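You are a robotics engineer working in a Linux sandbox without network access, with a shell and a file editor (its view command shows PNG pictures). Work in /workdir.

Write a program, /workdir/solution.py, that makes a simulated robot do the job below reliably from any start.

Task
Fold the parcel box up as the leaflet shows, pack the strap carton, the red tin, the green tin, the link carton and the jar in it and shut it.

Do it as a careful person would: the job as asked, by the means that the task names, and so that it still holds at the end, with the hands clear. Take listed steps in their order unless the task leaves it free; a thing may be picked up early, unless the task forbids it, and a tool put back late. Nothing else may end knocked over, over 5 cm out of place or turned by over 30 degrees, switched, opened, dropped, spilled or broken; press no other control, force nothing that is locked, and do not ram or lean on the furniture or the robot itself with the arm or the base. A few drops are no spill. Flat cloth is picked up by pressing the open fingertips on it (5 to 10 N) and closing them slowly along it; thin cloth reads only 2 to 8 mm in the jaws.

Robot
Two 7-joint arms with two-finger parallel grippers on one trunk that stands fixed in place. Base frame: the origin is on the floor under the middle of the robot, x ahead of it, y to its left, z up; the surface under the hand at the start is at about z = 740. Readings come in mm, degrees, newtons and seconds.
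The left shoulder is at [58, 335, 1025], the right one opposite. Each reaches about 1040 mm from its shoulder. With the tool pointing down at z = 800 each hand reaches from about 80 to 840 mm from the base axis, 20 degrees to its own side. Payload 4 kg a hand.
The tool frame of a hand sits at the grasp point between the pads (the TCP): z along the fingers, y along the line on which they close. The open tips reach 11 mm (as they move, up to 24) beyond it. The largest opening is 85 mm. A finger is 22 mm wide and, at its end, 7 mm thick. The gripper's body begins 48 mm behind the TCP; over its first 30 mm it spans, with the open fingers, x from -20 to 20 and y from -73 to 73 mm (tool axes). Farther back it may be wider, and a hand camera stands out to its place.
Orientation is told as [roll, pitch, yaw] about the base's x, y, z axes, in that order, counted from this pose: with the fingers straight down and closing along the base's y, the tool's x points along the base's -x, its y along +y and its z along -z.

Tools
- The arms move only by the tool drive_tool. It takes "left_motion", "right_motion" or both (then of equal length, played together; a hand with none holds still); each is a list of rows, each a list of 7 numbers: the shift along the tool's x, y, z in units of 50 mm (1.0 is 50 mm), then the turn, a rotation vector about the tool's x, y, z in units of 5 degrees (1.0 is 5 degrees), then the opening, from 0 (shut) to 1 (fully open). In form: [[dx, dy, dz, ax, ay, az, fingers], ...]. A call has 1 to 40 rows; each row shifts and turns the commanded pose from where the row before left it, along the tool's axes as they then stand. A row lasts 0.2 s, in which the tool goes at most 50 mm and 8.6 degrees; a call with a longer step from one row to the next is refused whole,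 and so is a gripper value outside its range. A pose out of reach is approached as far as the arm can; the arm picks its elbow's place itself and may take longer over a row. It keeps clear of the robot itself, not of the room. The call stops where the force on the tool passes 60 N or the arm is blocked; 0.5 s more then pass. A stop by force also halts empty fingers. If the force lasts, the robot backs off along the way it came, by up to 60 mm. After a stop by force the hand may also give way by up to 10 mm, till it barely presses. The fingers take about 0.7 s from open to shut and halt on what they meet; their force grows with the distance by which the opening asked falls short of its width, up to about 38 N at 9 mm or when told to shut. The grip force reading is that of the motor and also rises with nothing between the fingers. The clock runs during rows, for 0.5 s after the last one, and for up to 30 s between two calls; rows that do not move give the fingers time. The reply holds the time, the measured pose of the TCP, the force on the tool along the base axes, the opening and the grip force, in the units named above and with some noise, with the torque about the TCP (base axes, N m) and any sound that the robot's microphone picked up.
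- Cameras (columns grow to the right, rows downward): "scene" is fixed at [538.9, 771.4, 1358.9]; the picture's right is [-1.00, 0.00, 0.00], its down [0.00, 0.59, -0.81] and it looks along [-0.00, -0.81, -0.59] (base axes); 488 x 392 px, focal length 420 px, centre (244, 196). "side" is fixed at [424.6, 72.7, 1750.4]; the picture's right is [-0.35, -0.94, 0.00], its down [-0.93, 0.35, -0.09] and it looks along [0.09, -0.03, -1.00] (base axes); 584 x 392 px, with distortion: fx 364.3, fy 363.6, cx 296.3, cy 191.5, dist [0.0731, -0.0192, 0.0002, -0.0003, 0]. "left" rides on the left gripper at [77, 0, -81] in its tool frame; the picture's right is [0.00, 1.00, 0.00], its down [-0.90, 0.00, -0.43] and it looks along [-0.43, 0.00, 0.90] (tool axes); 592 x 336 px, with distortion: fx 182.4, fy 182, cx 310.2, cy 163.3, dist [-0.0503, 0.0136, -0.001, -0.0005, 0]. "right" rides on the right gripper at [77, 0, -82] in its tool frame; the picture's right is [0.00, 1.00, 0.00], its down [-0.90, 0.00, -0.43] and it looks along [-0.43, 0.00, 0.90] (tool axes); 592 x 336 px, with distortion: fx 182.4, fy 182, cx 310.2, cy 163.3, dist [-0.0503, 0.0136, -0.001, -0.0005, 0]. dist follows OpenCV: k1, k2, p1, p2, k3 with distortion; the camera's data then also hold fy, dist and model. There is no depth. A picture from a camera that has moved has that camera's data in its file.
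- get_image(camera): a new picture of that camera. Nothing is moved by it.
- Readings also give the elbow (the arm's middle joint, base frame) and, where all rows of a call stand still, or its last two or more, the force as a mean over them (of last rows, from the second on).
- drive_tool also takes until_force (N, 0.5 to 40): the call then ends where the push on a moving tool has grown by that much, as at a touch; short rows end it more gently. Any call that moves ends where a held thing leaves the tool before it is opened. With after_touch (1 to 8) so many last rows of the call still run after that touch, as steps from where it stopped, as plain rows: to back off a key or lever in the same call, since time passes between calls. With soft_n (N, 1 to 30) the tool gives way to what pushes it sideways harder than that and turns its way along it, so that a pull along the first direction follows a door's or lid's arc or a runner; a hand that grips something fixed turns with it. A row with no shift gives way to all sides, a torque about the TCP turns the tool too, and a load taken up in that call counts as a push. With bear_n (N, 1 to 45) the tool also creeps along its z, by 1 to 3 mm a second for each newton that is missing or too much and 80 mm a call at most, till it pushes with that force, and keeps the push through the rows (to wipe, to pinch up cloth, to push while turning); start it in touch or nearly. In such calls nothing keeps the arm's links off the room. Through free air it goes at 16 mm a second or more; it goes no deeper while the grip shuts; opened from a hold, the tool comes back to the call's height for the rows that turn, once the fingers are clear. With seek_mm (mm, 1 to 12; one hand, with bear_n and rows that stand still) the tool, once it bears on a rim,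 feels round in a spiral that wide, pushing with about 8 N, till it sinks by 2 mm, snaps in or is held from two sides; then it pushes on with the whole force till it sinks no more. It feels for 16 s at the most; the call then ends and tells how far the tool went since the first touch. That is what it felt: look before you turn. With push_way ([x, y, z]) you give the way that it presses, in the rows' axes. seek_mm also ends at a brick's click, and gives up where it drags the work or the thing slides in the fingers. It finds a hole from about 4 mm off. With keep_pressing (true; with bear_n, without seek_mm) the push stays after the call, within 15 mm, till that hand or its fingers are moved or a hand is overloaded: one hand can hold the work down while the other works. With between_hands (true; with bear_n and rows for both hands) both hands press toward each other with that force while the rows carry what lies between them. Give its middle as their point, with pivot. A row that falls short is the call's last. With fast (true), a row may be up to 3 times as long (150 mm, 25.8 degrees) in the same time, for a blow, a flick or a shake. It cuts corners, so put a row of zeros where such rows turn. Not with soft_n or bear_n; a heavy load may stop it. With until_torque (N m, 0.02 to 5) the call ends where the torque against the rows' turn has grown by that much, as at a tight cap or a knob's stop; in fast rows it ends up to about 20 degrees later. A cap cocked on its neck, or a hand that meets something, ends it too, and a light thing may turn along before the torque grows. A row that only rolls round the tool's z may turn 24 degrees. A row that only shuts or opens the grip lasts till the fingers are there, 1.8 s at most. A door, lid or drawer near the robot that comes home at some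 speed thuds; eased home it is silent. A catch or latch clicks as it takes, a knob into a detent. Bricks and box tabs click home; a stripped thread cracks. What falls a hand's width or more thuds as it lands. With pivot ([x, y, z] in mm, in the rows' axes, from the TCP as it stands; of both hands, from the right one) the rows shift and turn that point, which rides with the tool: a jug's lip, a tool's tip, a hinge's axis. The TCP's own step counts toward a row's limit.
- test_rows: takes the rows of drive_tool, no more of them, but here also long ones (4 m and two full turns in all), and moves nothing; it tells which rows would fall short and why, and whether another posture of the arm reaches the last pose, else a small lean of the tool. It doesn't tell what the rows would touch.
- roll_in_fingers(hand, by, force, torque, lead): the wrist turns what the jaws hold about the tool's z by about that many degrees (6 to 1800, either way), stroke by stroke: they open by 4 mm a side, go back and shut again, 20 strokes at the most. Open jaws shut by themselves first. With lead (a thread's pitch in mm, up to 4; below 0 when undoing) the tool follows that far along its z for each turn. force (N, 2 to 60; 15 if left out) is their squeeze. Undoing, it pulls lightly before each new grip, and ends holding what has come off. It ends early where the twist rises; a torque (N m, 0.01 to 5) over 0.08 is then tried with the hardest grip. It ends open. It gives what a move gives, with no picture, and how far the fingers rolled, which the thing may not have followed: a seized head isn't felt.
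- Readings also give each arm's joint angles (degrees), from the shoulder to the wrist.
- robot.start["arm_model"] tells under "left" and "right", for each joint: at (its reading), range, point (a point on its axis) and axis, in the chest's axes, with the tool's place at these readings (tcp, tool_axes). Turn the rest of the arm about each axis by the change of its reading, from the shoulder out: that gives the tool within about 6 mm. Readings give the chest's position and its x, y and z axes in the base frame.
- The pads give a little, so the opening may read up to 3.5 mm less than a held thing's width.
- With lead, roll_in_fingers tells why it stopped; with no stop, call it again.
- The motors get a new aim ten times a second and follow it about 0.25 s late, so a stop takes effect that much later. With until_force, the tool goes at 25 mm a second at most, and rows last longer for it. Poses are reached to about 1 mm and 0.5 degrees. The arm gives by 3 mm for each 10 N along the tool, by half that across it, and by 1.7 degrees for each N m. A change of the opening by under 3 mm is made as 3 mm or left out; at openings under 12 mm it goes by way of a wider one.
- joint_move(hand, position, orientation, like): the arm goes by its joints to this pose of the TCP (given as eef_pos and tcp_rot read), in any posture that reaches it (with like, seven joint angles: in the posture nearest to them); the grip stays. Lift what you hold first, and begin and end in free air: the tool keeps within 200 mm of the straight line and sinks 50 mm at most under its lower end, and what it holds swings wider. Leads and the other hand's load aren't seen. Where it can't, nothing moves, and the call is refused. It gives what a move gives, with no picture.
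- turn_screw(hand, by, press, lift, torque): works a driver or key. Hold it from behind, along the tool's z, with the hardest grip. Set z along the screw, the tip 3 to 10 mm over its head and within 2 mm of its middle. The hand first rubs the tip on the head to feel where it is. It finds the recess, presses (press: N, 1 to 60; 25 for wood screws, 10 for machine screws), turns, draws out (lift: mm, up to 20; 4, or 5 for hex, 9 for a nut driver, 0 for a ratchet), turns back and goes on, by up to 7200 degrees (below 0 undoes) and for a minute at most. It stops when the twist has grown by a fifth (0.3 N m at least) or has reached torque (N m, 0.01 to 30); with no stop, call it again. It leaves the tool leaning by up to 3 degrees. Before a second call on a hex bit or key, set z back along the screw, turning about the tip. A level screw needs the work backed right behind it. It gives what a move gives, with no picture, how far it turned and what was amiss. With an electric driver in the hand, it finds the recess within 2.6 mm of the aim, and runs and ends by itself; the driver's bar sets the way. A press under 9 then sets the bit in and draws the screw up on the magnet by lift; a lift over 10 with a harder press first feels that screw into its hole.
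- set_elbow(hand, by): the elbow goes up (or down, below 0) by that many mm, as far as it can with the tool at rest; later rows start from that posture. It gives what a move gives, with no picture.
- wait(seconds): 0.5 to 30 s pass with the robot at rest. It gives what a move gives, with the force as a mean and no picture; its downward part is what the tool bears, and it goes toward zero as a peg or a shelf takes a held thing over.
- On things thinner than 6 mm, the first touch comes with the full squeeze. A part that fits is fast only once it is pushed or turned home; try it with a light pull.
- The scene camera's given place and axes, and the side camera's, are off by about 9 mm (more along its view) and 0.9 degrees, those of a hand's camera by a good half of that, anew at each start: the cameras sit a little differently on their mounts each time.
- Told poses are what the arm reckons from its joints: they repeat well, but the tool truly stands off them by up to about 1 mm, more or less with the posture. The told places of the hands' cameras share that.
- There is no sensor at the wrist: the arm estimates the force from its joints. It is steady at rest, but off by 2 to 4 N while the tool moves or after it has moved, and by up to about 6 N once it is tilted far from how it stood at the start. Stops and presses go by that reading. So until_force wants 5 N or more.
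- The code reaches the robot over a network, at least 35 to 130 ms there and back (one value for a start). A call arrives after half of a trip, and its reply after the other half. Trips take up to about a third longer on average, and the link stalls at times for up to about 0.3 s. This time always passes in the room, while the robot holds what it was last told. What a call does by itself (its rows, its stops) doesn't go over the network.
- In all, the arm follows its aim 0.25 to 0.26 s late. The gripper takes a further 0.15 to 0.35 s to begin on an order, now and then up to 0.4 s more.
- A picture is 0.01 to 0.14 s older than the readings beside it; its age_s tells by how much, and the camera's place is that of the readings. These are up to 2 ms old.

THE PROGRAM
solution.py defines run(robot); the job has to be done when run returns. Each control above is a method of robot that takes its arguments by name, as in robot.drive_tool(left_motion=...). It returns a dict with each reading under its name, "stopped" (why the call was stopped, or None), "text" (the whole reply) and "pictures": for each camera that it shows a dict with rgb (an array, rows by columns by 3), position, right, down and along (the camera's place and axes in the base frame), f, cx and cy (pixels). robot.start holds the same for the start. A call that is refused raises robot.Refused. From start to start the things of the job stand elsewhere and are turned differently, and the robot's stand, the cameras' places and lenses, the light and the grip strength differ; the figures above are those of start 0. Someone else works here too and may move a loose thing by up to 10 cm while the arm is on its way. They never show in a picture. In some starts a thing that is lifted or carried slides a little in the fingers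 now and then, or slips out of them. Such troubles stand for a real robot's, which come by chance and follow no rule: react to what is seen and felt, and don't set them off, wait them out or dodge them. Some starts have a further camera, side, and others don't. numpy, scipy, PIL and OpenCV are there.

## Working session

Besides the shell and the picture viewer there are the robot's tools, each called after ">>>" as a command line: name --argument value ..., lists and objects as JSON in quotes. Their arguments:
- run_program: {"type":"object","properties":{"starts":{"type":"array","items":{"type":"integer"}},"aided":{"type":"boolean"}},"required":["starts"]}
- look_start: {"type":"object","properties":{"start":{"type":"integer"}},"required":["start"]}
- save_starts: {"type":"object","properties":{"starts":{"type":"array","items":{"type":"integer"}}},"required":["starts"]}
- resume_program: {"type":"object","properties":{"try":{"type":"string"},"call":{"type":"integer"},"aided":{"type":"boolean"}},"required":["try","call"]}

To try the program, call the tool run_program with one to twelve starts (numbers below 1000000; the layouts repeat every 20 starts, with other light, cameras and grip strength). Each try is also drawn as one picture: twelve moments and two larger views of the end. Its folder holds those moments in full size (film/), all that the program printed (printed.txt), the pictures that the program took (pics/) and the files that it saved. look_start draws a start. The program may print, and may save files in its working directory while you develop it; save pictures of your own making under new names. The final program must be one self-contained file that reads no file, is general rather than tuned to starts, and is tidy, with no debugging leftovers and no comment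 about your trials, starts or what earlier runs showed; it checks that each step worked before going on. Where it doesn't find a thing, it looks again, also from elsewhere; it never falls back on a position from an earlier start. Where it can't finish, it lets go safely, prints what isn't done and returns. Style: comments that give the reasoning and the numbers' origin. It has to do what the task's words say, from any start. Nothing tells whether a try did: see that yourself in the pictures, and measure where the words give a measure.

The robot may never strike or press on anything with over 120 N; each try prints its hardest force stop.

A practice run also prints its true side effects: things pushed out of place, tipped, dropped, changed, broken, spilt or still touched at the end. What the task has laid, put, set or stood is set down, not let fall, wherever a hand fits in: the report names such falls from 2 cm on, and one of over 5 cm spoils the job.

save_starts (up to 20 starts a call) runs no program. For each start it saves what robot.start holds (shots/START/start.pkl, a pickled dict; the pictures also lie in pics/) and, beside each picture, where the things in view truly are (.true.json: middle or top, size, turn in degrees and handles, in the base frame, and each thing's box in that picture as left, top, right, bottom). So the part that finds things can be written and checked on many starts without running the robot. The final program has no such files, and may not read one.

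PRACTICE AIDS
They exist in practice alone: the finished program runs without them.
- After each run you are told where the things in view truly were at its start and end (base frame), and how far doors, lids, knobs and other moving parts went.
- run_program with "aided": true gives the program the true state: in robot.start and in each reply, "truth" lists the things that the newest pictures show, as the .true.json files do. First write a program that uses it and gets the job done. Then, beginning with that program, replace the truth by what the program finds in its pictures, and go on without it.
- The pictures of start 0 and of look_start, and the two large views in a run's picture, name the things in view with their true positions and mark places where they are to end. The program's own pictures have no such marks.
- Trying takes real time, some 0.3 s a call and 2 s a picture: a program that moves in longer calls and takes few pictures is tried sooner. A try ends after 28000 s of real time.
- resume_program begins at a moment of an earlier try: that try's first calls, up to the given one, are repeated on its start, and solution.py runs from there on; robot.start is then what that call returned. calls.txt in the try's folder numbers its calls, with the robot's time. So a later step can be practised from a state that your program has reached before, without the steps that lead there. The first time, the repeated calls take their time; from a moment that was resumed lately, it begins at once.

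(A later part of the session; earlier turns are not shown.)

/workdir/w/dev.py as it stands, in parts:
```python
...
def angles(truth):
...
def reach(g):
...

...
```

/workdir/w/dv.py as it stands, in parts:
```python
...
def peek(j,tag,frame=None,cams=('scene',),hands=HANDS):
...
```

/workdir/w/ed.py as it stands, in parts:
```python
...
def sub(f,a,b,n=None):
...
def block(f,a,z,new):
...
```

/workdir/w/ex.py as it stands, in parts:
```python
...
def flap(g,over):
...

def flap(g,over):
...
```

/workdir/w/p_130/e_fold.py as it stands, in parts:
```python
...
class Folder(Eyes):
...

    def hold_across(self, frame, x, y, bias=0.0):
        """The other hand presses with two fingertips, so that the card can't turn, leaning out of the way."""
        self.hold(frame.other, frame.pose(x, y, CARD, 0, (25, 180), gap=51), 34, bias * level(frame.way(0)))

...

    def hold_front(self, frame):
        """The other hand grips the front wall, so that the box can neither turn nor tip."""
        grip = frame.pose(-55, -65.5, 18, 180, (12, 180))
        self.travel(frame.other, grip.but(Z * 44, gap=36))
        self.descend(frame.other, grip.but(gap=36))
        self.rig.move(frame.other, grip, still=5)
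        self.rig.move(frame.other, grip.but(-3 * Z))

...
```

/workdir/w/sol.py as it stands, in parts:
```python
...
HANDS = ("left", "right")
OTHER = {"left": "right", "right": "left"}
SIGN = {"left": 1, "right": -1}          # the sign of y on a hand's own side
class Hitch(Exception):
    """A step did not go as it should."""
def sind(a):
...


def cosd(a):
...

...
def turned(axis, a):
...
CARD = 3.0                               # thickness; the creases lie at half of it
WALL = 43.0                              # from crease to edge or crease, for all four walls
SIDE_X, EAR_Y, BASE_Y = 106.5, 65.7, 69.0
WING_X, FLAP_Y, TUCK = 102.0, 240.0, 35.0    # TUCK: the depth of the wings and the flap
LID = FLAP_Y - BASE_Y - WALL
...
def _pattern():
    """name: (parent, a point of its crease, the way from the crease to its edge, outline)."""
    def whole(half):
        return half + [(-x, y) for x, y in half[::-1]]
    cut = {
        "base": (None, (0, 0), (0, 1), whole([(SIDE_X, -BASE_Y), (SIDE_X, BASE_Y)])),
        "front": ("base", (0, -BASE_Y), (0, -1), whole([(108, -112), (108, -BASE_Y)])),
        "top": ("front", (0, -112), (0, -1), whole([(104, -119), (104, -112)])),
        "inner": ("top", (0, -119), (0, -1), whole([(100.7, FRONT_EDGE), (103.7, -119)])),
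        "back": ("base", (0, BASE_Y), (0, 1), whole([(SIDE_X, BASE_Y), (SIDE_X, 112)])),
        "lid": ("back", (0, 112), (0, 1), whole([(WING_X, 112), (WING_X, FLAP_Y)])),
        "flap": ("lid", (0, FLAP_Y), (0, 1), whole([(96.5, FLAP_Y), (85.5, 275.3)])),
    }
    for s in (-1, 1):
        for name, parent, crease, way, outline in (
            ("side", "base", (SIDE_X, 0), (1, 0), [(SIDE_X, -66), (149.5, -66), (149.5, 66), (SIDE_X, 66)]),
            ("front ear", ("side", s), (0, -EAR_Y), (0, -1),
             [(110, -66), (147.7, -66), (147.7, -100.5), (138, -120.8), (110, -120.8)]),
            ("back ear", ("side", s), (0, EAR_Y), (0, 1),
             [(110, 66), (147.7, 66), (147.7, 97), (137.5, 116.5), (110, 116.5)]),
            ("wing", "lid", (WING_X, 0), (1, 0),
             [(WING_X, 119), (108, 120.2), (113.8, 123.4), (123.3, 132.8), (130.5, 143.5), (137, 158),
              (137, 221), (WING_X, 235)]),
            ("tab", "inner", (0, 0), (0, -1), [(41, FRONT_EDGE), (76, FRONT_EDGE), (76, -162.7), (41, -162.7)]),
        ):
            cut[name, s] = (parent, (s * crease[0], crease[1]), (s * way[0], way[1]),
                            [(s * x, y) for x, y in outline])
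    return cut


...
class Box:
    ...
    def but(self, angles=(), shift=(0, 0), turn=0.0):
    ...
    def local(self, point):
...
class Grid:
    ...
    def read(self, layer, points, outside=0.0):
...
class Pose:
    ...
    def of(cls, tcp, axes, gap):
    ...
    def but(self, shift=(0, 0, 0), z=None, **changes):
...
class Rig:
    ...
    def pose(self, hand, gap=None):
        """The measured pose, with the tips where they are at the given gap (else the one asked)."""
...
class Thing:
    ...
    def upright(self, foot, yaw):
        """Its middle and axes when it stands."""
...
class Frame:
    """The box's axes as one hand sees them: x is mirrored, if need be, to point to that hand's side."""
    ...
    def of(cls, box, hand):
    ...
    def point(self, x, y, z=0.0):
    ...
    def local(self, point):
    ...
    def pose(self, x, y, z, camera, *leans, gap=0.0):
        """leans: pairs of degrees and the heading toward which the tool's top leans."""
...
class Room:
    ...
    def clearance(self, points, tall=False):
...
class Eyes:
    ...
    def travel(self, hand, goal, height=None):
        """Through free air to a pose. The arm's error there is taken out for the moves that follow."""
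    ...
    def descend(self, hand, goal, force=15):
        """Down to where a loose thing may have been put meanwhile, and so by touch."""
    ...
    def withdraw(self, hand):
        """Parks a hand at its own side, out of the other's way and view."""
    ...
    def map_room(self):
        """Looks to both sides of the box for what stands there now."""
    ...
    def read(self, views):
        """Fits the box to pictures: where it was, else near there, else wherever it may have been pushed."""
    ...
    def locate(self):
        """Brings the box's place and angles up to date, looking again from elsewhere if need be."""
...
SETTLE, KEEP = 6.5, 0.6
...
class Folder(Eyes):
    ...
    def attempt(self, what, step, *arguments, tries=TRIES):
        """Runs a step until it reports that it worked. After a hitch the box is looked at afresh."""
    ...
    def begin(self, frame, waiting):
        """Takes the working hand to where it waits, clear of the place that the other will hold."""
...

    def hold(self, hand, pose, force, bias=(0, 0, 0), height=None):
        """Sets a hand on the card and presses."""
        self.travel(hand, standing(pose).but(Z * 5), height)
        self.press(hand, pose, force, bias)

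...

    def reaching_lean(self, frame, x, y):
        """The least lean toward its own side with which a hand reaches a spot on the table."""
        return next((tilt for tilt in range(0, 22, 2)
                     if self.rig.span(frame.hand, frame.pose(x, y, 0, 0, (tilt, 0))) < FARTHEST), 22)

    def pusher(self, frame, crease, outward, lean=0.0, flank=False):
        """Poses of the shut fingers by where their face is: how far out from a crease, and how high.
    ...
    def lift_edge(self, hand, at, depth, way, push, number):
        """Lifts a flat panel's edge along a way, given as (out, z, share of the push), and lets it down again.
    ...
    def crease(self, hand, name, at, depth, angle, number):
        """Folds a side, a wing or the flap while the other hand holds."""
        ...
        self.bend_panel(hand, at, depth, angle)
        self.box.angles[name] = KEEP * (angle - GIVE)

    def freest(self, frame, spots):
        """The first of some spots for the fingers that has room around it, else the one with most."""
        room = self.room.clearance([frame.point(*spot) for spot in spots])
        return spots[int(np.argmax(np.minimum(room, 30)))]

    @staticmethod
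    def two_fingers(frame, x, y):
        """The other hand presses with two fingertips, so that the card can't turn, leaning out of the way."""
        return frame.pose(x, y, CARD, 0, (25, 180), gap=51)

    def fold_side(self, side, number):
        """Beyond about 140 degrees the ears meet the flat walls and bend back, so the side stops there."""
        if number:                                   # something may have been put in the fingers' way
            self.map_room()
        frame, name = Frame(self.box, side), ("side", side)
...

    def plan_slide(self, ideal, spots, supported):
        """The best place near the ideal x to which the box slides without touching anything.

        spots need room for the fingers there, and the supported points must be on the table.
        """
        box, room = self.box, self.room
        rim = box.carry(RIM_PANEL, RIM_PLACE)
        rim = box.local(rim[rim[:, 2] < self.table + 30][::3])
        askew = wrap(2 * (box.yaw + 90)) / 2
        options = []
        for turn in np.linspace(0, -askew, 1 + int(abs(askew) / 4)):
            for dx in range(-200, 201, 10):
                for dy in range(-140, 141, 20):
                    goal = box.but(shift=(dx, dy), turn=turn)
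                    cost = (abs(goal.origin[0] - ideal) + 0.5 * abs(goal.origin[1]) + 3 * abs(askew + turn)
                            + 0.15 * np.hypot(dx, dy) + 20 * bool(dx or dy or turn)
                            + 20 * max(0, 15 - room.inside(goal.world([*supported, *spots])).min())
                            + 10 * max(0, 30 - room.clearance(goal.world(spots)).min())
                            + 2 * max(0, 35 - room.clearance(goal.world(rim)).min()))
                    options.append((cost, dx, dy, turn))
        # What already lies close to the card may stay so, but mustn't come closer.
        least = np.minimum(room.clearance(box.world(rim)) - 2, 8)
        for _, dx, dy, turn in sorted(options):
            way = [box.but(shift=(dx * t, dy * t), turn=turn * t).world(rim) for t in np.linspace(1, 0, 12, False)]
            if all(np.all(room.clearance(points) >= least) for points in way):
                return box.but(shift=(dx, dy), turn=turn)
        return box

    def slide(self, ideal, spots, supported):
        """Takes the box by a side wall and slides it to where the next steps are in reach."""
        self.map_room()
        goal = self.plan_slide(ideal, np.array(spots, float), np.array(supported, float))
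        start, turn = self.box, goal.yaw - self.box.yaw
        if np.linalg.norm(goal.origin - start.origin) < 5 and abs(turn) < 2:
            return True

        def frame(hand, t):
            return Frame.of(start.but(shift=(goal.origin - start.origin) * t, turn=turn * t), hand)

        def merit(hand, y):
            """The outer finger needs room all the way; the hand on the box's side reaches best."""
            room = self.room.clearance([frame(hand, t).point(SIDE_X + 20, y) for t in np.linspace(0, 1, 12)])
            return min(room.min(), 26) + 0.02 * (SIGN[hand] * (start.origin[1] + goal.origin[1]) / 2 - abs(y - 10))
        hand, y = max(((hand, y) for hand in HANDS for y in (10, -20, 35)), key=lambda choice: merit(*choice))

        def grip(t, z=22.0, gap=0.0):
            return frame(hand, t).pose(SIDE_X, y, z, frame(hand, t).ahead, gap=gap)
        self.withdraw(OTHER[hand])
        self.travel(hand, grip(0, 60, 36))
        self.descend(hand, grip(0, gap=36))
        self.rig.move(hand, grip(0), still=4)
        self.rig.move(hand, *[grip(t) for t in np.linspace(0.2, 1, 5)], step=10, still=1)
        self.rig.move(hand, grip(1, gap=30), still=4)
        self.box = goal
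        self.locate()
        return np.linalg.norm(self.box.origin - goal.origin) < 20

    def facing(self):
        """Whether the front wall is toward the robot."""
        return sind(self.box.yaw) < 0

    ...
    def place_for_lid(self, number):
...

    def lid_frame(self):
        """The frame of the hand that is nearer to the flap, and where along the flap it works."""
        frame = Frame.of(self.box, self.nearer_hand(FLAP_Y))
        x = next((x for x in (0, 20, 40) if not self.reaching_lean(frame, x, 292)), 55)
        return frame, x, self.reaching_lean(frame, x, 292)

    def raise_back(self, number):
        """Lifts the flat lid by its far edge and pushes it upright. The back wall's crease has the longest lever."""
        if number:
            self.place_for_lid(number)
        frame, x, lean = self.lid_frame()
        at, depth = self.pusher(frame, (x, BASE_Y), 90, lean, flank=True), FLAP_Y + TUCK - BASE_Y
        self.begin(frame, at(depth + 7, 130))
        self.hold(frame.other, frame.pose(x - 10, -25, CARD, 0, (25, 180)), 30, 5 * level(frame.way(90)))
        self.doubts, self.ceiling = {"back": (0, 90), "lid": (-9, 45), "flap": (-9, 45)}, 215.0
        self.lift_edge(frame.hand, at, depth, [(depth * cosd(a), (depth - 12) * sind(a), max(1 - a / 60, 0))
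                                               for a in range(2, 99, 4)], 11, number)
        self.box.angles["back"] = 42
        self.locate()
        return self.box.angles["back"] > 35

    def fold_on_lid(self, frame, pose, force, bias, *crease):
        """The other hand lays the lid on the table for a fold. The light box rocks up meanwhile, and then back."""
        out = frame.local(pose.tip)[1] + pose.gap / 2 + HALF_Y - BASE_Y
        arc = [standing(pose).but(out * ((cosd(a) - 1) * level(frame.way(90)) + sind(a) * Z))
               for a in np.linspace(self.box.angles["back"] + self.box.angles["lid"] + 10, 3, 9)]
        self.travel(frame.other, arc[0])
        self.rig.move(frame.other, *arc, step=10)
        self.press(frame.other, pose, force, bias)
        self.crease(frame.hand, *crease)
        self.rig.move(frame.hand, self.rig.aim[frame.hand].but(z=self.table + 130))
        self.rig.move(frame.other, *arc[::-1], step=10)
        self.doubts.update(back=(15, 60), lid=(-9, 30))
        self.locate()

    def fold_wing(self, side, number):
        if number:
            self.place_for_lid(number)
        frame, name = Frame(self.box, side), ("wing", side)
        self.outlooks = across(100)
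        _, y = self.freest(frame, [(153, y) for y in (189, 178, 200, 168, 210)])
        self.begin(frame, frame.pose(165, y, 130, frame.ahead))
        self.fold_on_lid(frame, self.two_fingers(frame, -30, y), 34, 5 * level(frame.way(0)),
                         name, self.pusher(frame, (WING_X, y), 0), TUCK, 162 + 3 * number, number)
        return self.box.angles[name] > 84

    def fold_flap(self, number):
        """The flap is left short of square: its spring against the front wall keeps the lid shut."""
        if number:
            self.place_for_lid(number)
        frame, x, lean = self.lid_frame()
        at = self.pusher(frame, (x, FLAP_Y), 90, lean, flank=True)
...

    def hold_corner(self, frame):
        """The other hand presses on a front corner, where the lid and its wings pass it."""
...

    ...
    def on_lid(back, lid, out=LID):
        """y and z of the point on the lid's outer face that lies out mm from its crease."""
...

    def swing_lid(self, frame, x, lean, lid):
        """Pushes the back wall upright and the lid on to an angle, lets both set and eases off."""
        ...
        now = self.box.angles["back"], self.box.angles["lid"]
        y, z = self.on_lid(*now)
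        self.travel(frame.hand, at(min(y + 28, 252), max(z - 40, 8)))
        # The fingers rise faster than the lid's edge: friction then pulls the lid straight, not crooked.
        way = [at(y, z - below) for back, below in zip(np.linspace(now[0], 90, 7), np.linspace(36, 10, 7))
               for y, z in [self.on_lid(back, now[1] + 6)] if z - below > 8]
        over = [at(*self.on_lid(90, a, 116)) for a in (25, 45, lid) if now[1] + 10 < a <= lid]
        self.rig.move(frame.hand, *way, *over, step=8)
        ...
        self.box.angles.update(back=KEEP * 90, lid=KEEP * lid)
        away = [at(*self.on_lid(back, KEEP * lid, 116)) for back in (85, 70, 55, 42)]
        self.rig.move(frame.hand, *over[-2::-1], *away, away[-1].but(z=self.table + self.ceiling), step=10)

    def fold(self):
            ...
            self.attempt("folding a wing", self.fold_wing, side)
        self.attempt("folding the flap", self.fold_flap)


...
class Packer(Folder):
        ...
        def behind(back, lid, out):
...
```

```bash
cd /workdir/w; cat ed.py; python3 - <<'E'
from ed import *
block('e_fold','    def raise_back(self, number):','    def fold_on_lid(self','''    def raise_back(self, number):
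        """Lifts the flat lid by its far edge, then gets behind that edge and pushes the back wall upright."""
        if number:
            self.place_for_lid(number)
        frame, x, lean = self.lid_frame()
        at, depth = self.pusher(frame, (x, BASE_Y), 90, lean, flank=True), WALL + LID + TUCK
        self.begin(frame, at(depth + 7, 130))
        self.hold(frame.other, frame.pose(x - 10, -25, CARD, 0, (25, 180)), 30)
        self.doubts, self.ceiling = {"back": (0, 90), "lid": (-9, 45)}, 225.0
        if self.box.angles.get("back", 0) < 8:
            # The push soon eases to a few newtons: a hard one would buckle the lid's crease instead.
            self.lift_edge(frame.hand, at, depth, [
                (depth * cosd(a), (depth - 7) * sind(a) + min(a / 3, 2), np.interp(a, (0, 15, 35), (0.55, 0.3, 0.2)))
                for a in range(2, 47, 4)], 11, number)
            self.box.angles.update(back=9, lid=5)
        self.swing_lid(frame, x, lean, 0, LID + TUCK)
        self.locate()
        return self.box.angles["back"] > 35

''')
sub('e_fold','def swing_lid(self, frame, x, lean, lid):','def swing_lid(self, frame, x, lean, lid, edge=LID):')
sub('e_fold','y, z = self.on_lid(*now)\n        self.travel(frame.hand, at(min(y + 28, 252), max(z - 40, 8)))','y, z = self.on_lid(*now, edge)\n        self.travel(frame.hand, at(min(y + 28, BASE_Y + WALL + edge + 12), max(z - 40, 8)))')
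sub('e_fold','self.on_lid(back, now[1] + 6)]','self.on_lid(back, now[1] + 6, edge)]')
sub('e_fold','self.on_lid(90, a, 116)','self.on_lid(90, a, edge - 12)')
sub('e_fold','self.on_lid(back, KEEP * lid, 116)','self.on_lid(back, KEEP * lid, edge - 12)')
E
cat >> dv.py <<'E'
def steptrace(j,names,want=lambda p:True,hands=HANDS,split=0):
    "peek after each move within the named methods"
    HIDE[:]=['back ear','front ear','side','f','t','i']
    for nm in names:
        def wrapm(f):
            def g(frame,*a,**k):
                mv=j.rig.move
                def move(h,*w,**kk):
                    n=split if split and len(w)>split else len(w)
                    for i in range(0,len(w),n):
                        mv(h,*w[i:i+n],**kk); p=frame.local(w[i:i+n][-1].tip)
                        if want(p): peek(j,f'{h[0]}{p}',frame,('scene',),hands=(h,))
                j.rig.move=move
                try: return f(frame,*a,**k)
                finally: j.rig.move=mv
            return g
        setattr(j,nm,wrapm(getattr(j,nm)))
E
./mk 130_start74 8 "steptrace(j,['swing_lid','fold_on_lid'],split=3); stop_at(j,'packing')"
```

```text
def path(f): return '/workdir/w/p/'+f+('' if f.endswith('.py') else '.py')
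def sub(f,a,b,n=None):
    s=open(path(f)).read(); assert a in s,(f,a); open(path(f),'w').write(s.replace(a,b))
def block(f,a,z,new):
    s=open(path(f)).read(); i=s.index(a); j=s.index(z,i+1) if z else len(s); open(path(f),'w').write(s[:i]+new+s[j:])
STEP 8 call 231 t=573 folding a wing [-1]
```

>>> resume_program --try "130_start74" --call 231 --aided true

```text
start 74: the program ran to its end; ended at 950 s after 295 calls; force stops 0; side effects: none; picture: runs/133_start74/film.png
truly, at the start (base frame, mm): parcel box middle [450.0, 6.0, 741.0], turned -77.0 degrees; strap carton middle [335.0, 326.0, 749.0], turned 93.0 degrees; parcel box inside top [452.0, 7.0, 743.0], turned -77.0 degrees; red tin middle [504.0, 238.0, 752.0], turned -92.0 degrees; green tin middle [542.0, -335.0, 752.0], turned -51.0 degrees; link carton middle [437.0, -252.0, 749.0], turned -9.0 degrees; jar middle [436.0, -362.0, 754.0], turned -96.0 degrees; parcel box right side middle [478.0, -119.0, 741.0], turned to 0.0 degrees (shut 90.0, open 0.0); parcel box left back ear middle [510.0, 151.0, 741.0], turned to 0.0 degrees (shut 90.0, open 0.0); parcel box right front ear middle [388.0, -139.0, 741.0], turned to -0.0 degrees (shut 90.0, open 0.0); parcel box left lid wing middle [599.0, 161.0, 741.0], turned to 0.0 degrees (shut 90.0, open 0.0); parcel box left side middle [422.0, 131.0, 741.0], turned to 0.0 degrees (shut 90.0, open 0.0); parcel box right back ear middle [566.0, -99.0, 741.0], turned to 0.0 degrees (shut 90.0, open 0.0); parcel box back wall middle [539.0, 26.0, 741.0], turned to -0.0 degrees (shut 90.0, open 0.0); parcel box left front ear middle [331.0, 111.0, 741.0], turned to -0.0 degrees (shut 90.0, open 0.0); parcel box lid middle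 [622.0, 45.0, 741.0], turned to -0.0 degrees (shut 90.0, open 0.0)
truly, at the end (base frame, mm): parcel box middle [431.0, 2.0, 781.0], turned -91.0 degrees; strap carton middle [335.0, 326.0, 749.0], turned 93.0 degrees; parcel box inside top [434.0, 2.0, 782.0], turned -91.0 degrees; red tin middle [504.0, 238.0, 752.0], turned -92.0 degrees; green tin middle [542.0, -335.0, 752.0], turned -51.0 degrees; link carton middle [437.0, -252.0, 749.0], turned -9.0 degrees; jar middle [436.0, -362.0, 754.0], turned -96.0 degrees; tail strap middle [377.0, 461.0, 759.0], turned -90.0 degrees; buckle strap middle [333.0, 463.0, 759.0], turned -90.0 degrees; strap rest middle [355.0, 460.0, 748.0], turned -90.0 degrees; dish middle [480.0, 425.0, 747.0], turned -90.0 degrees; sanding block middle [360.0, 590.0, 751.0], turned -10.0 degrees; deep steel case middle [472.0, 650.0, 768.0], turned -90.0 degrees; watch leaflet middle [653.0, 630.0, 873.0], turned -90.0 degrees; parcel box left side middle [446.0, 108.0, 799.0], turned to 89.2 degrees (shut 90.0, open 0.0); parcel box right side middle [442.0, -105.0, 799.0], turned to 89.1 degrees (shut 90.0, open 0.0)
truly, parts that move: parcel box right side turns from 90 (shut) to 0 (open) degrees: 0 at the start, 0 to 89.3 on the way, 89.1 at the end; parcel box left back ear turns from 90 (shut) to 0 (open) degrees: 0 at the start, 0 to 85 on the way, 83.9 at the end; parcel box right front ear turns from 90 (shut) to 0 (open) degrees: -0 at the start, -0 to -0 on the way, -0 at the end; parcel box left lid wing turns from 90 (shut) to 0 (open) degrees: 0 at the start, 0 to 160.7 on the way, 94.7 at the end; parcel box left side turns from 90 (shut) to 0 (open) degrees: 0 at the start, 0 to 89.7 on the way, 89.2 at the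 end; parcel box right back ear turns from 90 (shut) to 0 (open) degrees: 0 at the start, 0 to 88.8 on the way, 83.8 at the end; parcel box back wall turns from 90 (shut) to 0 (open) degrees: -0 at the start, -0 to 81.1 on the way, 35.2 at the end; parcel box left front ear turns from 90 (shut) to 0 (open) degrees: -0 at the start, -0 to -0 on the way, -0 at the end
FAILED stop
```

```bash
cd /workdir/w; cat /workdir/runs/133*/log.txt | sed -E 's/front=.. top=.. inner=..//' | cut -c1-150 | awk 'NR<32 || /STEP|pic|RETRY|HITCH|TXT/ || NR%4==0'
```

```text
STEP 8 call 231 t=573 raising the back wall []
  r[ 40. 298.  40.] n248 r[ 39.9 298.5  38.4] F[-1.9  0.4 -0.9] | [ 1.8 -0.7  1. ] 0.4 t0 back=8 lid=6
  r[ 40. 298.   8.] n250 r[ 39.5 297.5   7.7] F[-0.3  0.7 -0.6] | [ 1.8 -0.7  1. ] 0.4 t0 back=8 lid=6
  r[ 40.  227.1 117.6] n252 r[ 39.  227.4 117.1] F[-1.2  2.1 -1.9] | [ 1.8 -0.7  1. ] 0.4 t0 back=28 lid=21
  r[ 40.   98.6 191.8] n254 | [ 1.8 -0.7  1. ] 0.4 t0 back=66 lid=24
  r[ 40.   50.4 194.8] n256 | [1.8 0.3 1. ] 0.4 t0 back=81 lid=23
  r[ 40.  192.5 159.6] n259 | [1.8 0.3 1. ] 0.4 t0 back=48 lid=12
  r[ 40.  225.2 225. ] n261 | [2.8 0.4 1. ] 0.4 t0 back=41
  pic8 n267 share 1.00 box [412.    5.4] 268.2 err [ 0.4 -0. ] 0.8 back=38(40) lid=13(10)
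STEP 9 call 267 t=660 folding a wing [-1]
  r[-238.1   46.7  225. ] n270 | [ 0.4 -0.   1. ] 0.8 t0 back=40 lid=10
  r[-30.  111.8 140.3] n272 r[-28.8 113.5 139.7] F[ 2.5  0.7 -0.5] g51.2 | [ 0.4 -0.   1. ] 0.8 t0 back=40 lid=10
  r[-30.  111.8 140.3] n274 | [ 0.4 -0.   1. ] 0.8 t0 back=40 lid=10
  r[-30.  142.3 117.5] n276 r[-29.8 142.3 117.2] F[ 1.4 -0.8 -0.2] g51.2 | [ 0.4 -0.   1. ] 0.8 t0 back=39 lid=10
  r[-30.  175.2  71. ] n278 r[-30.6 175.3  70.6] F[ 1.8  0.7 -0.3] g51.2 | [ 0.3  4.  23. ] 0.8 t18 back=36 lid=9
  r[-30.  188.8  15.6] n280 r[-30.3 188.9  16.2] F[ 1.6  0.7 -0.1] g51.2 | [-0.1 16.  47. ] 0.8 t39 back=36 lid=7
  r[-30.  189.   -3.7] n282 r[-30.1 189.7   7.6] F[-1.7 -3.4 16.9] g52.8 | [-0.2 20.  54. ] 0.8 t43 back=36 lid=7
  r[-25. 189. -15.] n284 r[-29.9 190.7   6.9] F[-11.2  -9.3  35.1] g55.2 | [-0.2 20.  54. ] 0.8 t43 back=36 lid=7
  l[157. 189.  40.] n286 l[158.5 188.9  41.2] F[-0.6  0.5  0.8] | [-0.2 20.  54. ] 0.8 t43 back=36 lid=7
  l[157.  189.    6.1] n288 l[158.3 189.1   7.8] F[-0.  -0.1  1.1] | [-0.2 20.  54. ] 0.8 t43 back=36 lid=7
  l[157.  189.    6.1] n290 l[156.6 189.3   5. ] F[0.1 0.2 1.2] | [-0.2 20.  54. ] 0.8 t43 back=36 lid=7
  l[155.  189.   -4.9] n292 l[155.8 189.   -0.4] F[ 2.2 -1.6  8.1] | [-0.2 20.  54. ] 0.8 t43 back=36 lid=7
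  l[132.  189.   -4.9] n294 l[144.1 190.6  -0.2] F[13.1 -0.7  9. ] | [-0.2 20.  54. ] 0.8 t43 back=36 lid=7
  l[126.6 189.   -3.9] n296 l[143.4 190.8  -0.2] F[18.4 -2.9  8.7] | [-0.2 20.  54. ] 0.8 t43 back=36 lid=7
  l[127.6 189.    8.2] n298 l[142.4 190.8   6.5] F[14.8  2.9 -0.6] | [-0.2 20.  54. ] 0.8 t43 back=36 lid=7 W-=12
  l[127.1 189.   13.8] n300 l[140.3 190.7  13.2] F[13.6  1.6  1.4] | [-0.2 20.  54. ] 0.8 t43 back=36 lid=7 W-=23
  l[125.2 189.   18.9] n302 l[137.7 190.7  18.6] F[11.9  1.4  3.4] | [-0.2 20.  54. ] 0.8 t43 back=36 lid=7 W-=34
  l[122.  189.   23.2] n304 l[132.9 190.9  24.6] F[10.3  0.5  5.5] | [-0.2 20.  54. ] 0.8 t43 back=36 lid=7 W-=46
  l[158.  189.   19.2] n307 l[158.  189.3  19.7] F[-0.9 -0.2 -0.3] | [-0.2 20.  54. ] 0.8 t43 back=36 lid=7 W-=24
  l[152.  189.    5.1] n309 l[151.9 189.    4.9] F[0.6 0.2 1.6] | [-0.2 20.  54. ] 0.8 t43 back=36 lid=7 W-=24
  l[121.6 189.   20.5] n311 l[128.7 189.2  25.6] F[ 9. -3. 11.] | [-0.2 21.  54. ] 0.8 t43 back=36 lid=7 W-=70
  l[ 95.5 189.   23. ] n313 l[ 99.3 189.9  23.4] F[4.8 0.9 0.8] | [-0.2 21.  54. ] 0.8 t43 back=36 lid=7 W-=122
   TXT 321 stopped in row 6 (right hand): the held thing left the tool; the commanded pose is now the measured one
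  r[-30.  111.8 140.3] n328 | [-1.1 14.9 42. ] 0.8 t36 back=36 lid=7 W-=95
  r[-446.2  -18.4  220. ] n336 | [-1.1 14.9 42. ] 0.8 t36 back=36 lid=7 W-=95
  l[ 70.4 114.3 310. ] n345 | [-1.1 14.9 42. ] 0.8 t36 back=36 lid=7 W-=95
  pic47 n346 share 0.82 box [414.7   6.9] 268.2 err [ 0.5 12.3] 0.8 S+=85(89) back=7(36) lid=-3(7) W-=99(95)
STEP 10 call 346 t=744 folding a wing [1]
  l[-30.  184.   46.4] n352 l[-30.  183.3  44.8] F[ 1.2  1.6 -0.3] g51.2 | [ 0.5 12.3 42. ] 0.8 t36 back=36 lid=7 W-=95
  l[-30.  188.8  15.6] n360 l[-29.9 189.   16.5] F[-0.9  0.5 -0.2] g51.2 | [ 0.5 14.3 47. ] 0.8 t39 back=36 lid=7 W-=95
  r[157.  189.    6.1] n368 r[157.2 189.6   5.9] F[-1.3  1.2  1.7] | [ 1.4 18.3 54. ] 0.8 t43 back=36 lid=7 W-=95
  r[126.4 189.    8.2] n376 r[140.6 190.4   7. ] F[14.   2.1 -2.2] | [ 1.4 18.3 54. ] 0.8 t43 back=36 lid=7 W-=95 W+=13
  r[158.  189.   19.2] n385 r[158.4 189.4  20.2] F[-2.2  1.1 -0.3] | [ 1.4 18.3 54. ] 0.8 t43 back=36 lid=7 W-=95 W+=26
  r[ 84.6 189.    8. ] n393 r[ 85.2 189.7  12. ] F[ 1.5 -0.5  5.1] | [ 1.4 18.3 54. ] 0.8 t43 back=36 lid=7 W-=95 W+=155
   TXT 399 stopped in row 6 (left hand): the held thing left the tool; the commanded pose is now the measured one
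  l[-30.  188.2  23.4] n401 l[-30.1 188.6  23.5] F[ 0.1  0.9 -0.1] g50.8 | [ 1.5 13.3 42. ] 0.8 t36 back=36 lid=7 W-=95 W+=92
  l[-36.6 184.3  60. ] n408 l[-37. 184.  60.] F[-0.   0.4  0.5] g50.8 | [ 1.5 13.3 42. ] 0.8 t36 back=36 lid=7 W-=95 W+=92
  l[ 67.7 112.  310. ] n416 | [ 1.5 13.3 42. ] 0.8 t36 back=36 lid=7 W+=92
  pic85 n424 share 0.80 box [415.3   5.6] 268.2 err [ 0.2 12.7] 0.8 S+=83(89) back=11(36) lid=-7(7) W-=99(95) W+=99
STEP 11 call 424 t=830 folding the flap []
  l[ 45.  142.5  40. ] n432 l[ 45.  142.2  39.7] F[0.6 0.3 0.4] | [ 0.2 12.7 42. ] 0.8 t36 back=36 lid=7 W-=95 W+=92
  l[ 45.  144.9  12.8] n440 l[ 45.5 144.9  12.4] F[-1.3 -0.2  0.9] | [ 0.2 12.7 42. ] 0.8 t36 back=36 lid=7 W-=95 W+=92
  r[ 55.  302.    6.2] n448 r[ 55.7 302.5   6.3] F[-1.   0.8 -1.5] | [ 1.9 20.7 53. ] 0.8 t43 back=36 lid=7 W-=95 W+=92
  r[ 55.  274.1   8.3] n456 r[ 56.3 285.5  15.1] F[-3.7 17.4 -0.4] | [ 1.9 21.7 53. ] 0.8 t43 back=36 lid=7 W-=95 W+=92
  r[ 55.  300.   19.3] n465 r[ 55.9 300.5  19.9] F[-1.3 -0.9 -1.1] | [ 2.9 21.8 53. ] 0.8 t43 back=36 lid=7 W-=95 W+=92
  r[ 55.  239.4  24.1] n473 r[ 56.8 243.2  25.7] F[-0.9  6.8 -1. ] | [ 2.9 21.8 53. ] 0.8 t43 back=36 lid=7 W-=95 W+=92
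  l[ 45.  143.7  22.9] n482 l[ 45.7 144.   22.5] F[-0.7  0.7  1.1] | [ 3.1 15.8 41. ] 0.8 t35 back=35 lid=6 W-=95 W+=92
  r[212.2 154.4 225. ] n490 | [ 3.1 15.8 41. ] 0.8 t35 back=35 lid=6 W-=95 W+=92
  l[ 69.6  34.3 310. ] n498 | [ 3.1 15.8 41. ] 0.8 t35 back=35 W+=92
   TXT 500 left hand out of reach, approached as far as the arm can: row 1
  pic124 n505 share 0.78 box [430.5   1. ] 268.3 err [-1.   0.5] 0.7 S-=85(89) S+=83(89) back=15(35) lid=-11 W-=99(95) flap=63
  l[-50.4  32.2 350. ] n514 | [ 3.1 15.8 41. ] 0.8 t35 back=35 W-=95
  pic130 n515 share 0.65 box [427.2   2. ] 268.2 err [-0.1  3.8] 0.8 back=11(35) lid=-8 flap=87
  l[-93.3  38.4 380. ] n522 | [ 3.1 15.8 41. ] 0.8 t35 back=35 W-=95
  pic136 n525 share 0.68 box [432.8   0.9] 268.6 err [-1.1 -1.8] 0.4 back=13(35) lid=-12 flap=96
END 950.0
```

View /workdir/runs/133_start74/film.png

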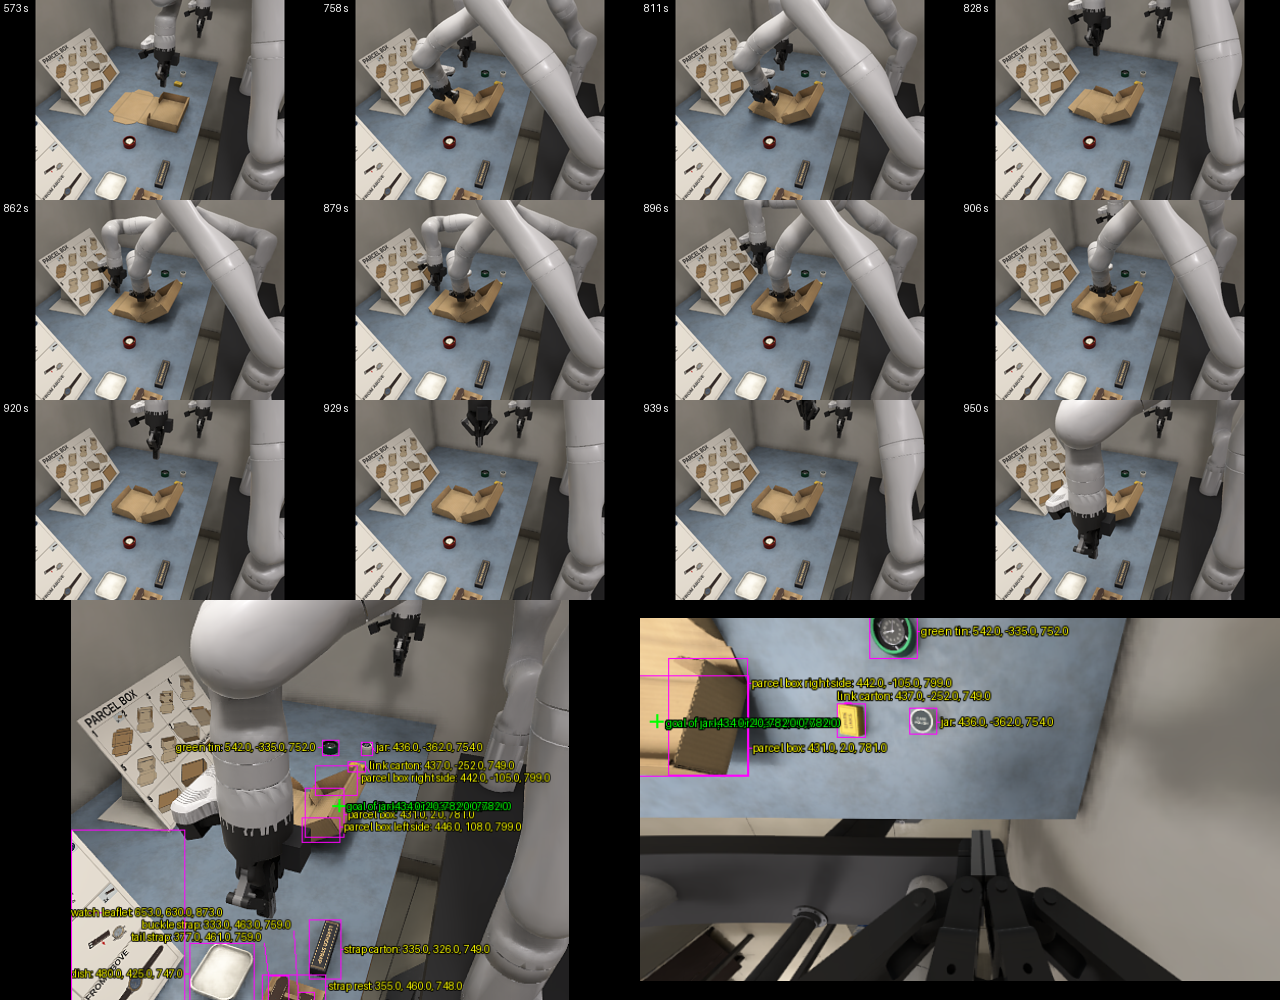

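```bash
cd /workdir/w; cat p/b_vision.py | sed -n 60,230p
```

```text
            np.asarray(picture["rgb"], np.float32), (0, 0), 0.6) + 6), -1, 0)
        self.light = (red + green + blue) / 3
        warmth, tint = red - blue, green - (red + blue) / 2
        lit = self.light > np.log(45)
        # The table is the bluest large area, and the card is 0.6 to 1.1 warmer than that.
        bluest = np.percentile(warmth[lit], 2)
        cool = peak(warmth[lit], bluest - 0.05, bluest + 0.2)
        on_table = lit & (np.abs(warmth - cool) < 0.08)
        span = peak(warmth[lit] - cool, 0.52, 1.3) if np.mean(warmth[lit] > cool + 0.52) > 0.03 else 0.68
        self.warmth = (warmth - cool) / span        # table 0, white and grey about 0.4, card 1
        self.tint = (tint - np.median(tint[on_table])) / span
        self.light -= np.median(self.light[on_table])
        if mount is not None:
            # Each finger, 114 mm from the lens, fills half a wedge at the bottom of a hand's picture.
            down, across = (np.indices(red.shape).T - self.centre[::-1]).T / self.focal[0]
            beyond = np.abs(across) - gap / 2 / 114
            self.warmth[(down > 0.1 + 0.6 * np.maximum(beyond - 0.1, 0)) & ((beyond > -0.04) | (down > 0.6))] = np.nan

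    def camera(self, mount=None):
        mount = self.mount if mount is None else mount
        return self.told + self.told_axes @ mount[:3], self.told_axes @ turned(mount[3:], 1.0)

    @property
    def eye(self):
        return self.camera()[0]

    def pixels(self, points):
        eye, axes = self.camera()
        ray = (points - eye) @ axes
        x, y = np.moveaxis(ray[..., :2] / np.maximum(ray[..., 2:], 1e-3), -1, 0)
        k1, k2, p1, p2, k3 = self.dist
        r = np.minimum(x * x + y * y, 5.0)          # the lens formula holds only about the picture
        gain = 1 + r * (k1 + r * (k2 + r * k3))
        bent = np.stack([x * gain + 2 * p1 * x * y + p2 * (r + 2 * x * x),
                         y * gain + p1 * (r + 2 * y * y) + 2 * p2 * x * y], -1)
        return np.clip(bent * self.focal + self.centre, -1e4, 1e4)

    def colours(self, points):
        """Warmth, tint and light at points of the room; NaN outside the picture."""
        uv = self.pixels(points).astype(np.float32)
        return [cv2.remap(layer.astype(np.float32), uv[..., 0], uv[..., 1], cv2.INTER_LINEAR,
                          borderValue=np.nan) for layer in (self.warmth, self.tint, self.light)]

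    def kinds(self, points):
        """Two masks: where card shows, and where bare table does. Dark things are neither."""
        warmth, tint, light = self.colours(points)
        card = (warmth > 0.68) & (warmth < 2.1) & (np.abs(tint) < 0.3) & (light > -1.1)
        if self.edge is not None:                    # the floor has nearly the card's colour
            card &= points[..., 0] > self.edge(points[..., 1])
        bare = (warmth < 0.24) & (np.abs(tint) < 0.14) & (light > -0.8) & (light < 0.6)
        return card, bare

    def evidence(self, grid):
        card, bare = self.kinds(grid.points())
        return card.astype(np.float32) - bare

    def shadow(self, solids, grid):
        eye = self.eye
        return grid.draw([cast(solid, eye, grid.z) for solid in solids])


def search(views, box, yaws, half):
    """The best place for the box's outline within a square, over a list of turns."""
    area, best = Grid(box.origin, half + 320, 4.0), (-np.inf, box)
    stamp = Grid(box.origin, 320, 4.0)
    seen = [view.evidence(area) for view in views]
    for turn in yaws:
        solids = box.but(turn=turn).solids()
        score = 0
        for view, evidence in zip(views, seen):
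            inside = view.shadow(solids, stamp)
            # Card inside the outline counts, and so does bare table in a band around it.
            band = cv2.dilate(inside, np.ones((9, 9), np.uint8))
            score = score + cv2.matchTemplate(evidence, 2.0 * inside.astype(np.float32) - band, cv2.TM_CCORR)
        cell = np.unravel_index(np.argmax(score), score.shape)
        if score[cell] > best[0]:
            best = (score[cell], box.but(shift=np.array(cell) * 4.0 - half, turn=turn))
    return best[1]


def scan(views, box, name, angles):
    """The box with that angle of one crease which explains the pictures best.

    Where they tell nothing, the angle that was expected wins: each degree off it costs half a cell.
    """
    grid = Grid(box.world((0, 55, 0)), 330, 1.5)
    seen = [view.evidence(grid) for view in views]
    tries = [box.but({name: float(a)}) for a in angles]
    scores = [sum((evidence * view.shadow(solids, grid)).sum() for view, evidence in zip(views, seen))
              for solids in (option.solids() for option in tries)]
    return tries[int(np.argmax(scores - 0.5 * np.abs(angles - box.angles.get(name, 0))))]


def edge_matches(view, box):
    """Pairs the box's outline with the card's edge in a picture.

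    Gives the panels and flat places of the outline's points, the outward normals, the rays (in
    the camera's axes) on which the edge was seen, the size of a pixel there, and how many points
    had a clear view but no edge.
    """
    eye, axes = view.camera()
    grid = Grid(box.world((0, 55, 0)), 400, 1.0)
    inside = view.shadow(box.solids(), grid)
    low, high = (cast(box.carry(RIM_PANEL, RIM_PLACE + Z * z), eye, grid.z) for z in (0, CARD))
    along = cast(box.carry(RIM_PANEL, RIM_PLACE + RIM_ALONG), eye, grid.z) - low
    normal = np.cross(along, Z) / np.maximum(np.linalg.norm(along, axis=1, keepdims=True), 1e-6)
    normal *= np.where(grid.read(inside, low + 5 * normal) > grid.read(inside, low - 5 * normal), -1, 1)[:, None]
    upper = np.sum((high - low) * normal, 1) > 0
    point = np.where(upper[:, None], high, low)
    keep = np.linalg.norm(along, axis=1) > 0.5
    for offset, wanted in ((-8, 1), (-3, 1), (2, 0), (5, 0), (9, 0)):
        keep &= np.abs(grid.read(inside, point + offset * normal) - wanted) < 0.3
    pixel = 1 / np.maximum(np.linalg.norm(view.pixels(point + normal) - view.pixels(point), axis=1), 1e-3)
    index = np.flatnonzero(keep & (pixel < 4))
    if not len(index):
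        return None
    offsets = np.linspace(-10, 10, 41)
    across = point[index, None] + offsets[:, None] * normal[index, None]
    card, bare = view.kinds(across)
    warmth = np.nan_to_num(view.colours(across)[0])
    clear = (card | bare).sum(1) > 41 - 8 * pixel[index] - 3
    found = clear & card[:, :4].all(1) & bare[:, -4:].all(1)
    missed = int(np.sum(clear & ((card.sum(1) > 32) | (bare.sum(1) > 32)) & ~found))
    step = np.clip(np.argmax(warmth < 0.5, 1), 1, None)
    before, after = (warmth[np.arange(len(index)), k] for k in (step - 1, step))
    offset = offsets[step - 1] + 0.5 * (before - 0.5) / np.maximum(before - after, 1e-6)
    index, offset = index[found], offset[found]
    rays = (point[index] + offset[:, None] * normal[index] - eye) @ axes
    flat = RIM_PLACE[index] + Z * CARD * upper[index, None]
    return RIM_PANEL[index], flat, normal[index], rays, pixel[index], missed


def fit(views, box, slack=(), calibrate=False):
    """Fits the box's outline to the card's edges. Gives the box and the share of edge that agrees.

    slack names the creases that may move, each with how far (a standard deviation). With
    calibrate the views' mounts are fitted too, in place.
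    """
    slack = dict(slack)
    mounts = list({id(view.mount): view.mount for view in views}.values()) if calibrate else []
    # The mounts are told to about 5 mm and 0.5 degrees.
    spread = np.array([30, 30, 10, *slack.values(), *[5, 5, 5, 0.5, 0.5, 0.5] * len(mounts)], float)
    guess = np.concatenate([np.zeros(3 + len(slack)), *mounts])

    def unpack(v):
        angles = {name: box.angles.get(name, 0) + d for name, d in zip(slack, v[3:])}
        return box.but(angles, v[:2], v[2]), dict(zip(map(id, mounts), v[3 + len(slack):].reshape(-1, 6)))

    def errors(v, pairs):
        model, sits = unpack(v)
        parts = []
        for view, (panel, flat, normal, rays, pixel, _) in pairs:
            eye, axes = view.camera(sits.get(id(view.mount)))
            gap = cast(eye + rays @ axes.T, eye, view.table) - cast(model.carry(panel, flat), eye, view.table)
            parts.append(np.sum(gap * normal, 1) / pixel)
        return np.concatenate(parts)

    for width in (3.0, 1.5, 0.8, 0.6):              # pixels; errors beyond it count less and less
        pairs = [(view, match) for view in views if (match := edge_matches(view, unpack(guess)[0]))]
        if sum(len(match[0]) for _, match in pairs) < 30:
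            return box, 0.0
        for _ in range(2):
            error = errors(guess, pairs)
            slope = np.stack([(errors(guess + 0.01 * d, pairs) - error) / 0.01 for d in np.eye(len(guess))], 1)
            weighted = slope.T / (1 + (error / width) ** 2)
            guess = guess - np.linalg.solve(weighted @ slope + np.diag(spread ** -2),
                                            weighted @ error + guess / spread ** 2)
        for mount in mounts:
            mount[:] = unpack(guess)[1][id(mount)]
    error = errors(guess, pairs)
    return unpack(guess)[0], np.sum(np.abs(error) < 1.5) / (len(error) + sum(match[5] for _, match in pairs))
```

```bash
cd /workdir/w; python3 - <<'E'
from ed import *
import re
old=open('p_130/e_fold.py').read()
def grab(a,z): i=old.index(a); return old[i:old.index(z,i+1)]
sub('a_model','"base": (None, (0, 0), (0, 1), whole([(SIDE_X, -BASE_Y), (SIDE_X, BASE_Y)])),',
 '# The base has an angle only while the box is tipped onto its back wall.\n        "base": (None, (0, BASE_Y), (0, -1), whole([(SIDE_X, -BASE_Y), (SIDE_X, BASE_Y)])),')
block('e_fold','    def hold(self, hand, pose','    def reaching_lean',grab('    def hold(self, hand, pose','    def reaching_lean'))
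block('e_fold','    @staticmethod\n    def two_fingers','    def plan_slide',grab('    def hold_across','    def plan_slide'))
block('e_fold','    def slide(self, ideal','    def facing(self)','''    def move_box(self, goal):
        """Takes the box by a side wall to another place, or tips it about the back wall's crease."""
        start, tilts = self.box, [box.angles.get("base", 0) for box in (self.box, goal)]

        def frame(hand, t):
            return Frame.of(start.but(shift=(goal.origin - start.origin) * t, turn=(goal.yaw - start.yaw) * t), hand)

        def merit(hand, y):
            """The outer finger needs room all the way; the hand on the box's side reaches best."""
            room = self.room.clearance([frame(hand, t).point(SIDE_X + 20, y) for t in np.linspace(0, 1, 12)])
            return min(room.min(), 26) + 0.02 * (SIGN[hand] * (start.origin[1] + goal.origin[1]) / 2 - abs(y - 10))
        hand, y = max(((hand, y) for hand in HANDS for y in (10, -20, 35)), key=lambda choice: merit(*choice))

        def grip(t, gap=0.0):
            """The hand tips along with the box, from as far before upright as it ends behind."""
            tilt = np.interp(t, (0, 1), tilts)
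            spot = Y * BASE_Y + turned(X, -tilt) @ (SIDE_X, y - BASE_Y, 22)
            return frame(hand, t).pose(*spot, frame(hand, t).ahead, (tilt - np.mean(tilts), 90), gap=gap)
        self.withdraw(OTHER[hand])
        self.travel(hand, grip(0, 36).but(Z * 38))
        self.descend(hand, grip(0, 36))
        self.rig.move(hand, grip(0), still=4)
        self.rig.move(hand, *[grip(t) for t in np.linspace(0.1, 1, 10)], step=10, still=1)
        self.rig.move(hand, grip(1, 30), still=4)
        self.box = goal
        self.locate()

    def slide(self, ideal, spots, supported):
        """Slides the box to where the next steps are in reach."""
        self.map_room()
        goal = self.plan_slide(ideal, np.array(spots, float), np.array(supported, float))
        if np.linalg.norm(goal.origin - self.box.origin) > 5 or abs(goal.yaw - self.box.yaw) > 2:
            self.move_box(goal)
        return np.linalg.norm(self.box.origin - goal.origin) < 20

''')
block('e_fold','    def fold_on_lid(self','    def hold_corner','''    def tipped(self):
        return self.box.angles.get("base", 0) > 12

    def tip_box(self, over, number=0):
        """Tips the box over onto its back wall, or back onto its base. It rests in either pose."""
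        self.doubts["base"] = (0, 60)
        if self.tipped() != over:
            self.ceiling = 215.0
            # Under the weight of the raised base the back wall's crease opens by 4 degrees.
            back = self.box.angles["back"] + (-4 if over else 4)
            self.move_box(self.box.but({"back": back, "base": over * back}))
        if not self.tipped():
            self.box.angles["base"] = 0
        self.ceiling = 150.0 if self.tipped() else 215.0
        return self.tipped() == over

    def lay_lid(self, number):
        """Only on the table can the lid be held for a fold, so the box is tipped back for the wings and the flap."""
        if not self.tip_box(True):
            raise Hitch("the box did not stay on its back wall")
        if number:
            self.place_for_lid(number)

'''+(grab('    def fold_wing','    def lid_frame')+grab('    def fold_flap','    def hold_front')).replace('''        if number:
            self.place_for_lid(number)
''','        self.lay_lid(number)\n'))
sub('e_fold','self.doubts, self.ceiling = {"back": (0, 90), "lid": (-9, 45)}, 225.0','self.doubts, self.ceiling = {"back": (0, 90), "lid": (-9, 45)}, 215.0')
sub('e_fold','self.swing_lid(frame, x, lean, 0, LID + TUCK)','self.swing_lid(frame, x, lean, 25, LID + TUCK)     # the lid\'s own crease gives by that much')
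sub('e_fold','for a in (25, 45, lid) if now[1] + 10 < a <= lid]','for a in sorted({25, 45, lid}) if now[1] + 10 < a <= lid]')
sub('e_fold','''        self.attempt("folding the flap", self.fold_flap)''','''        self.attempt("folding the flap", self.fold_flap)
        self.attempt("standing the box on its base", self.tip_box, False)''')
E
tail -c 300 p/e_fold.py; ./mk 130_start74 8 "stop_at(j,'packing')"; awk 'length>120' sol.py
```

```text
lace_for_lid)
        self.attempt("raising the back wall", self.raise_back)
        for side in SIDES:
            self.attempt("folding a wing", self.fold_wing, side)
        self.attempt("folding the flap", self.fold_flap)
        self.attempt("standing the box on its base", self.tip_box, False)
STEP 8 call 231 t=573 folding a wing [-1]
```

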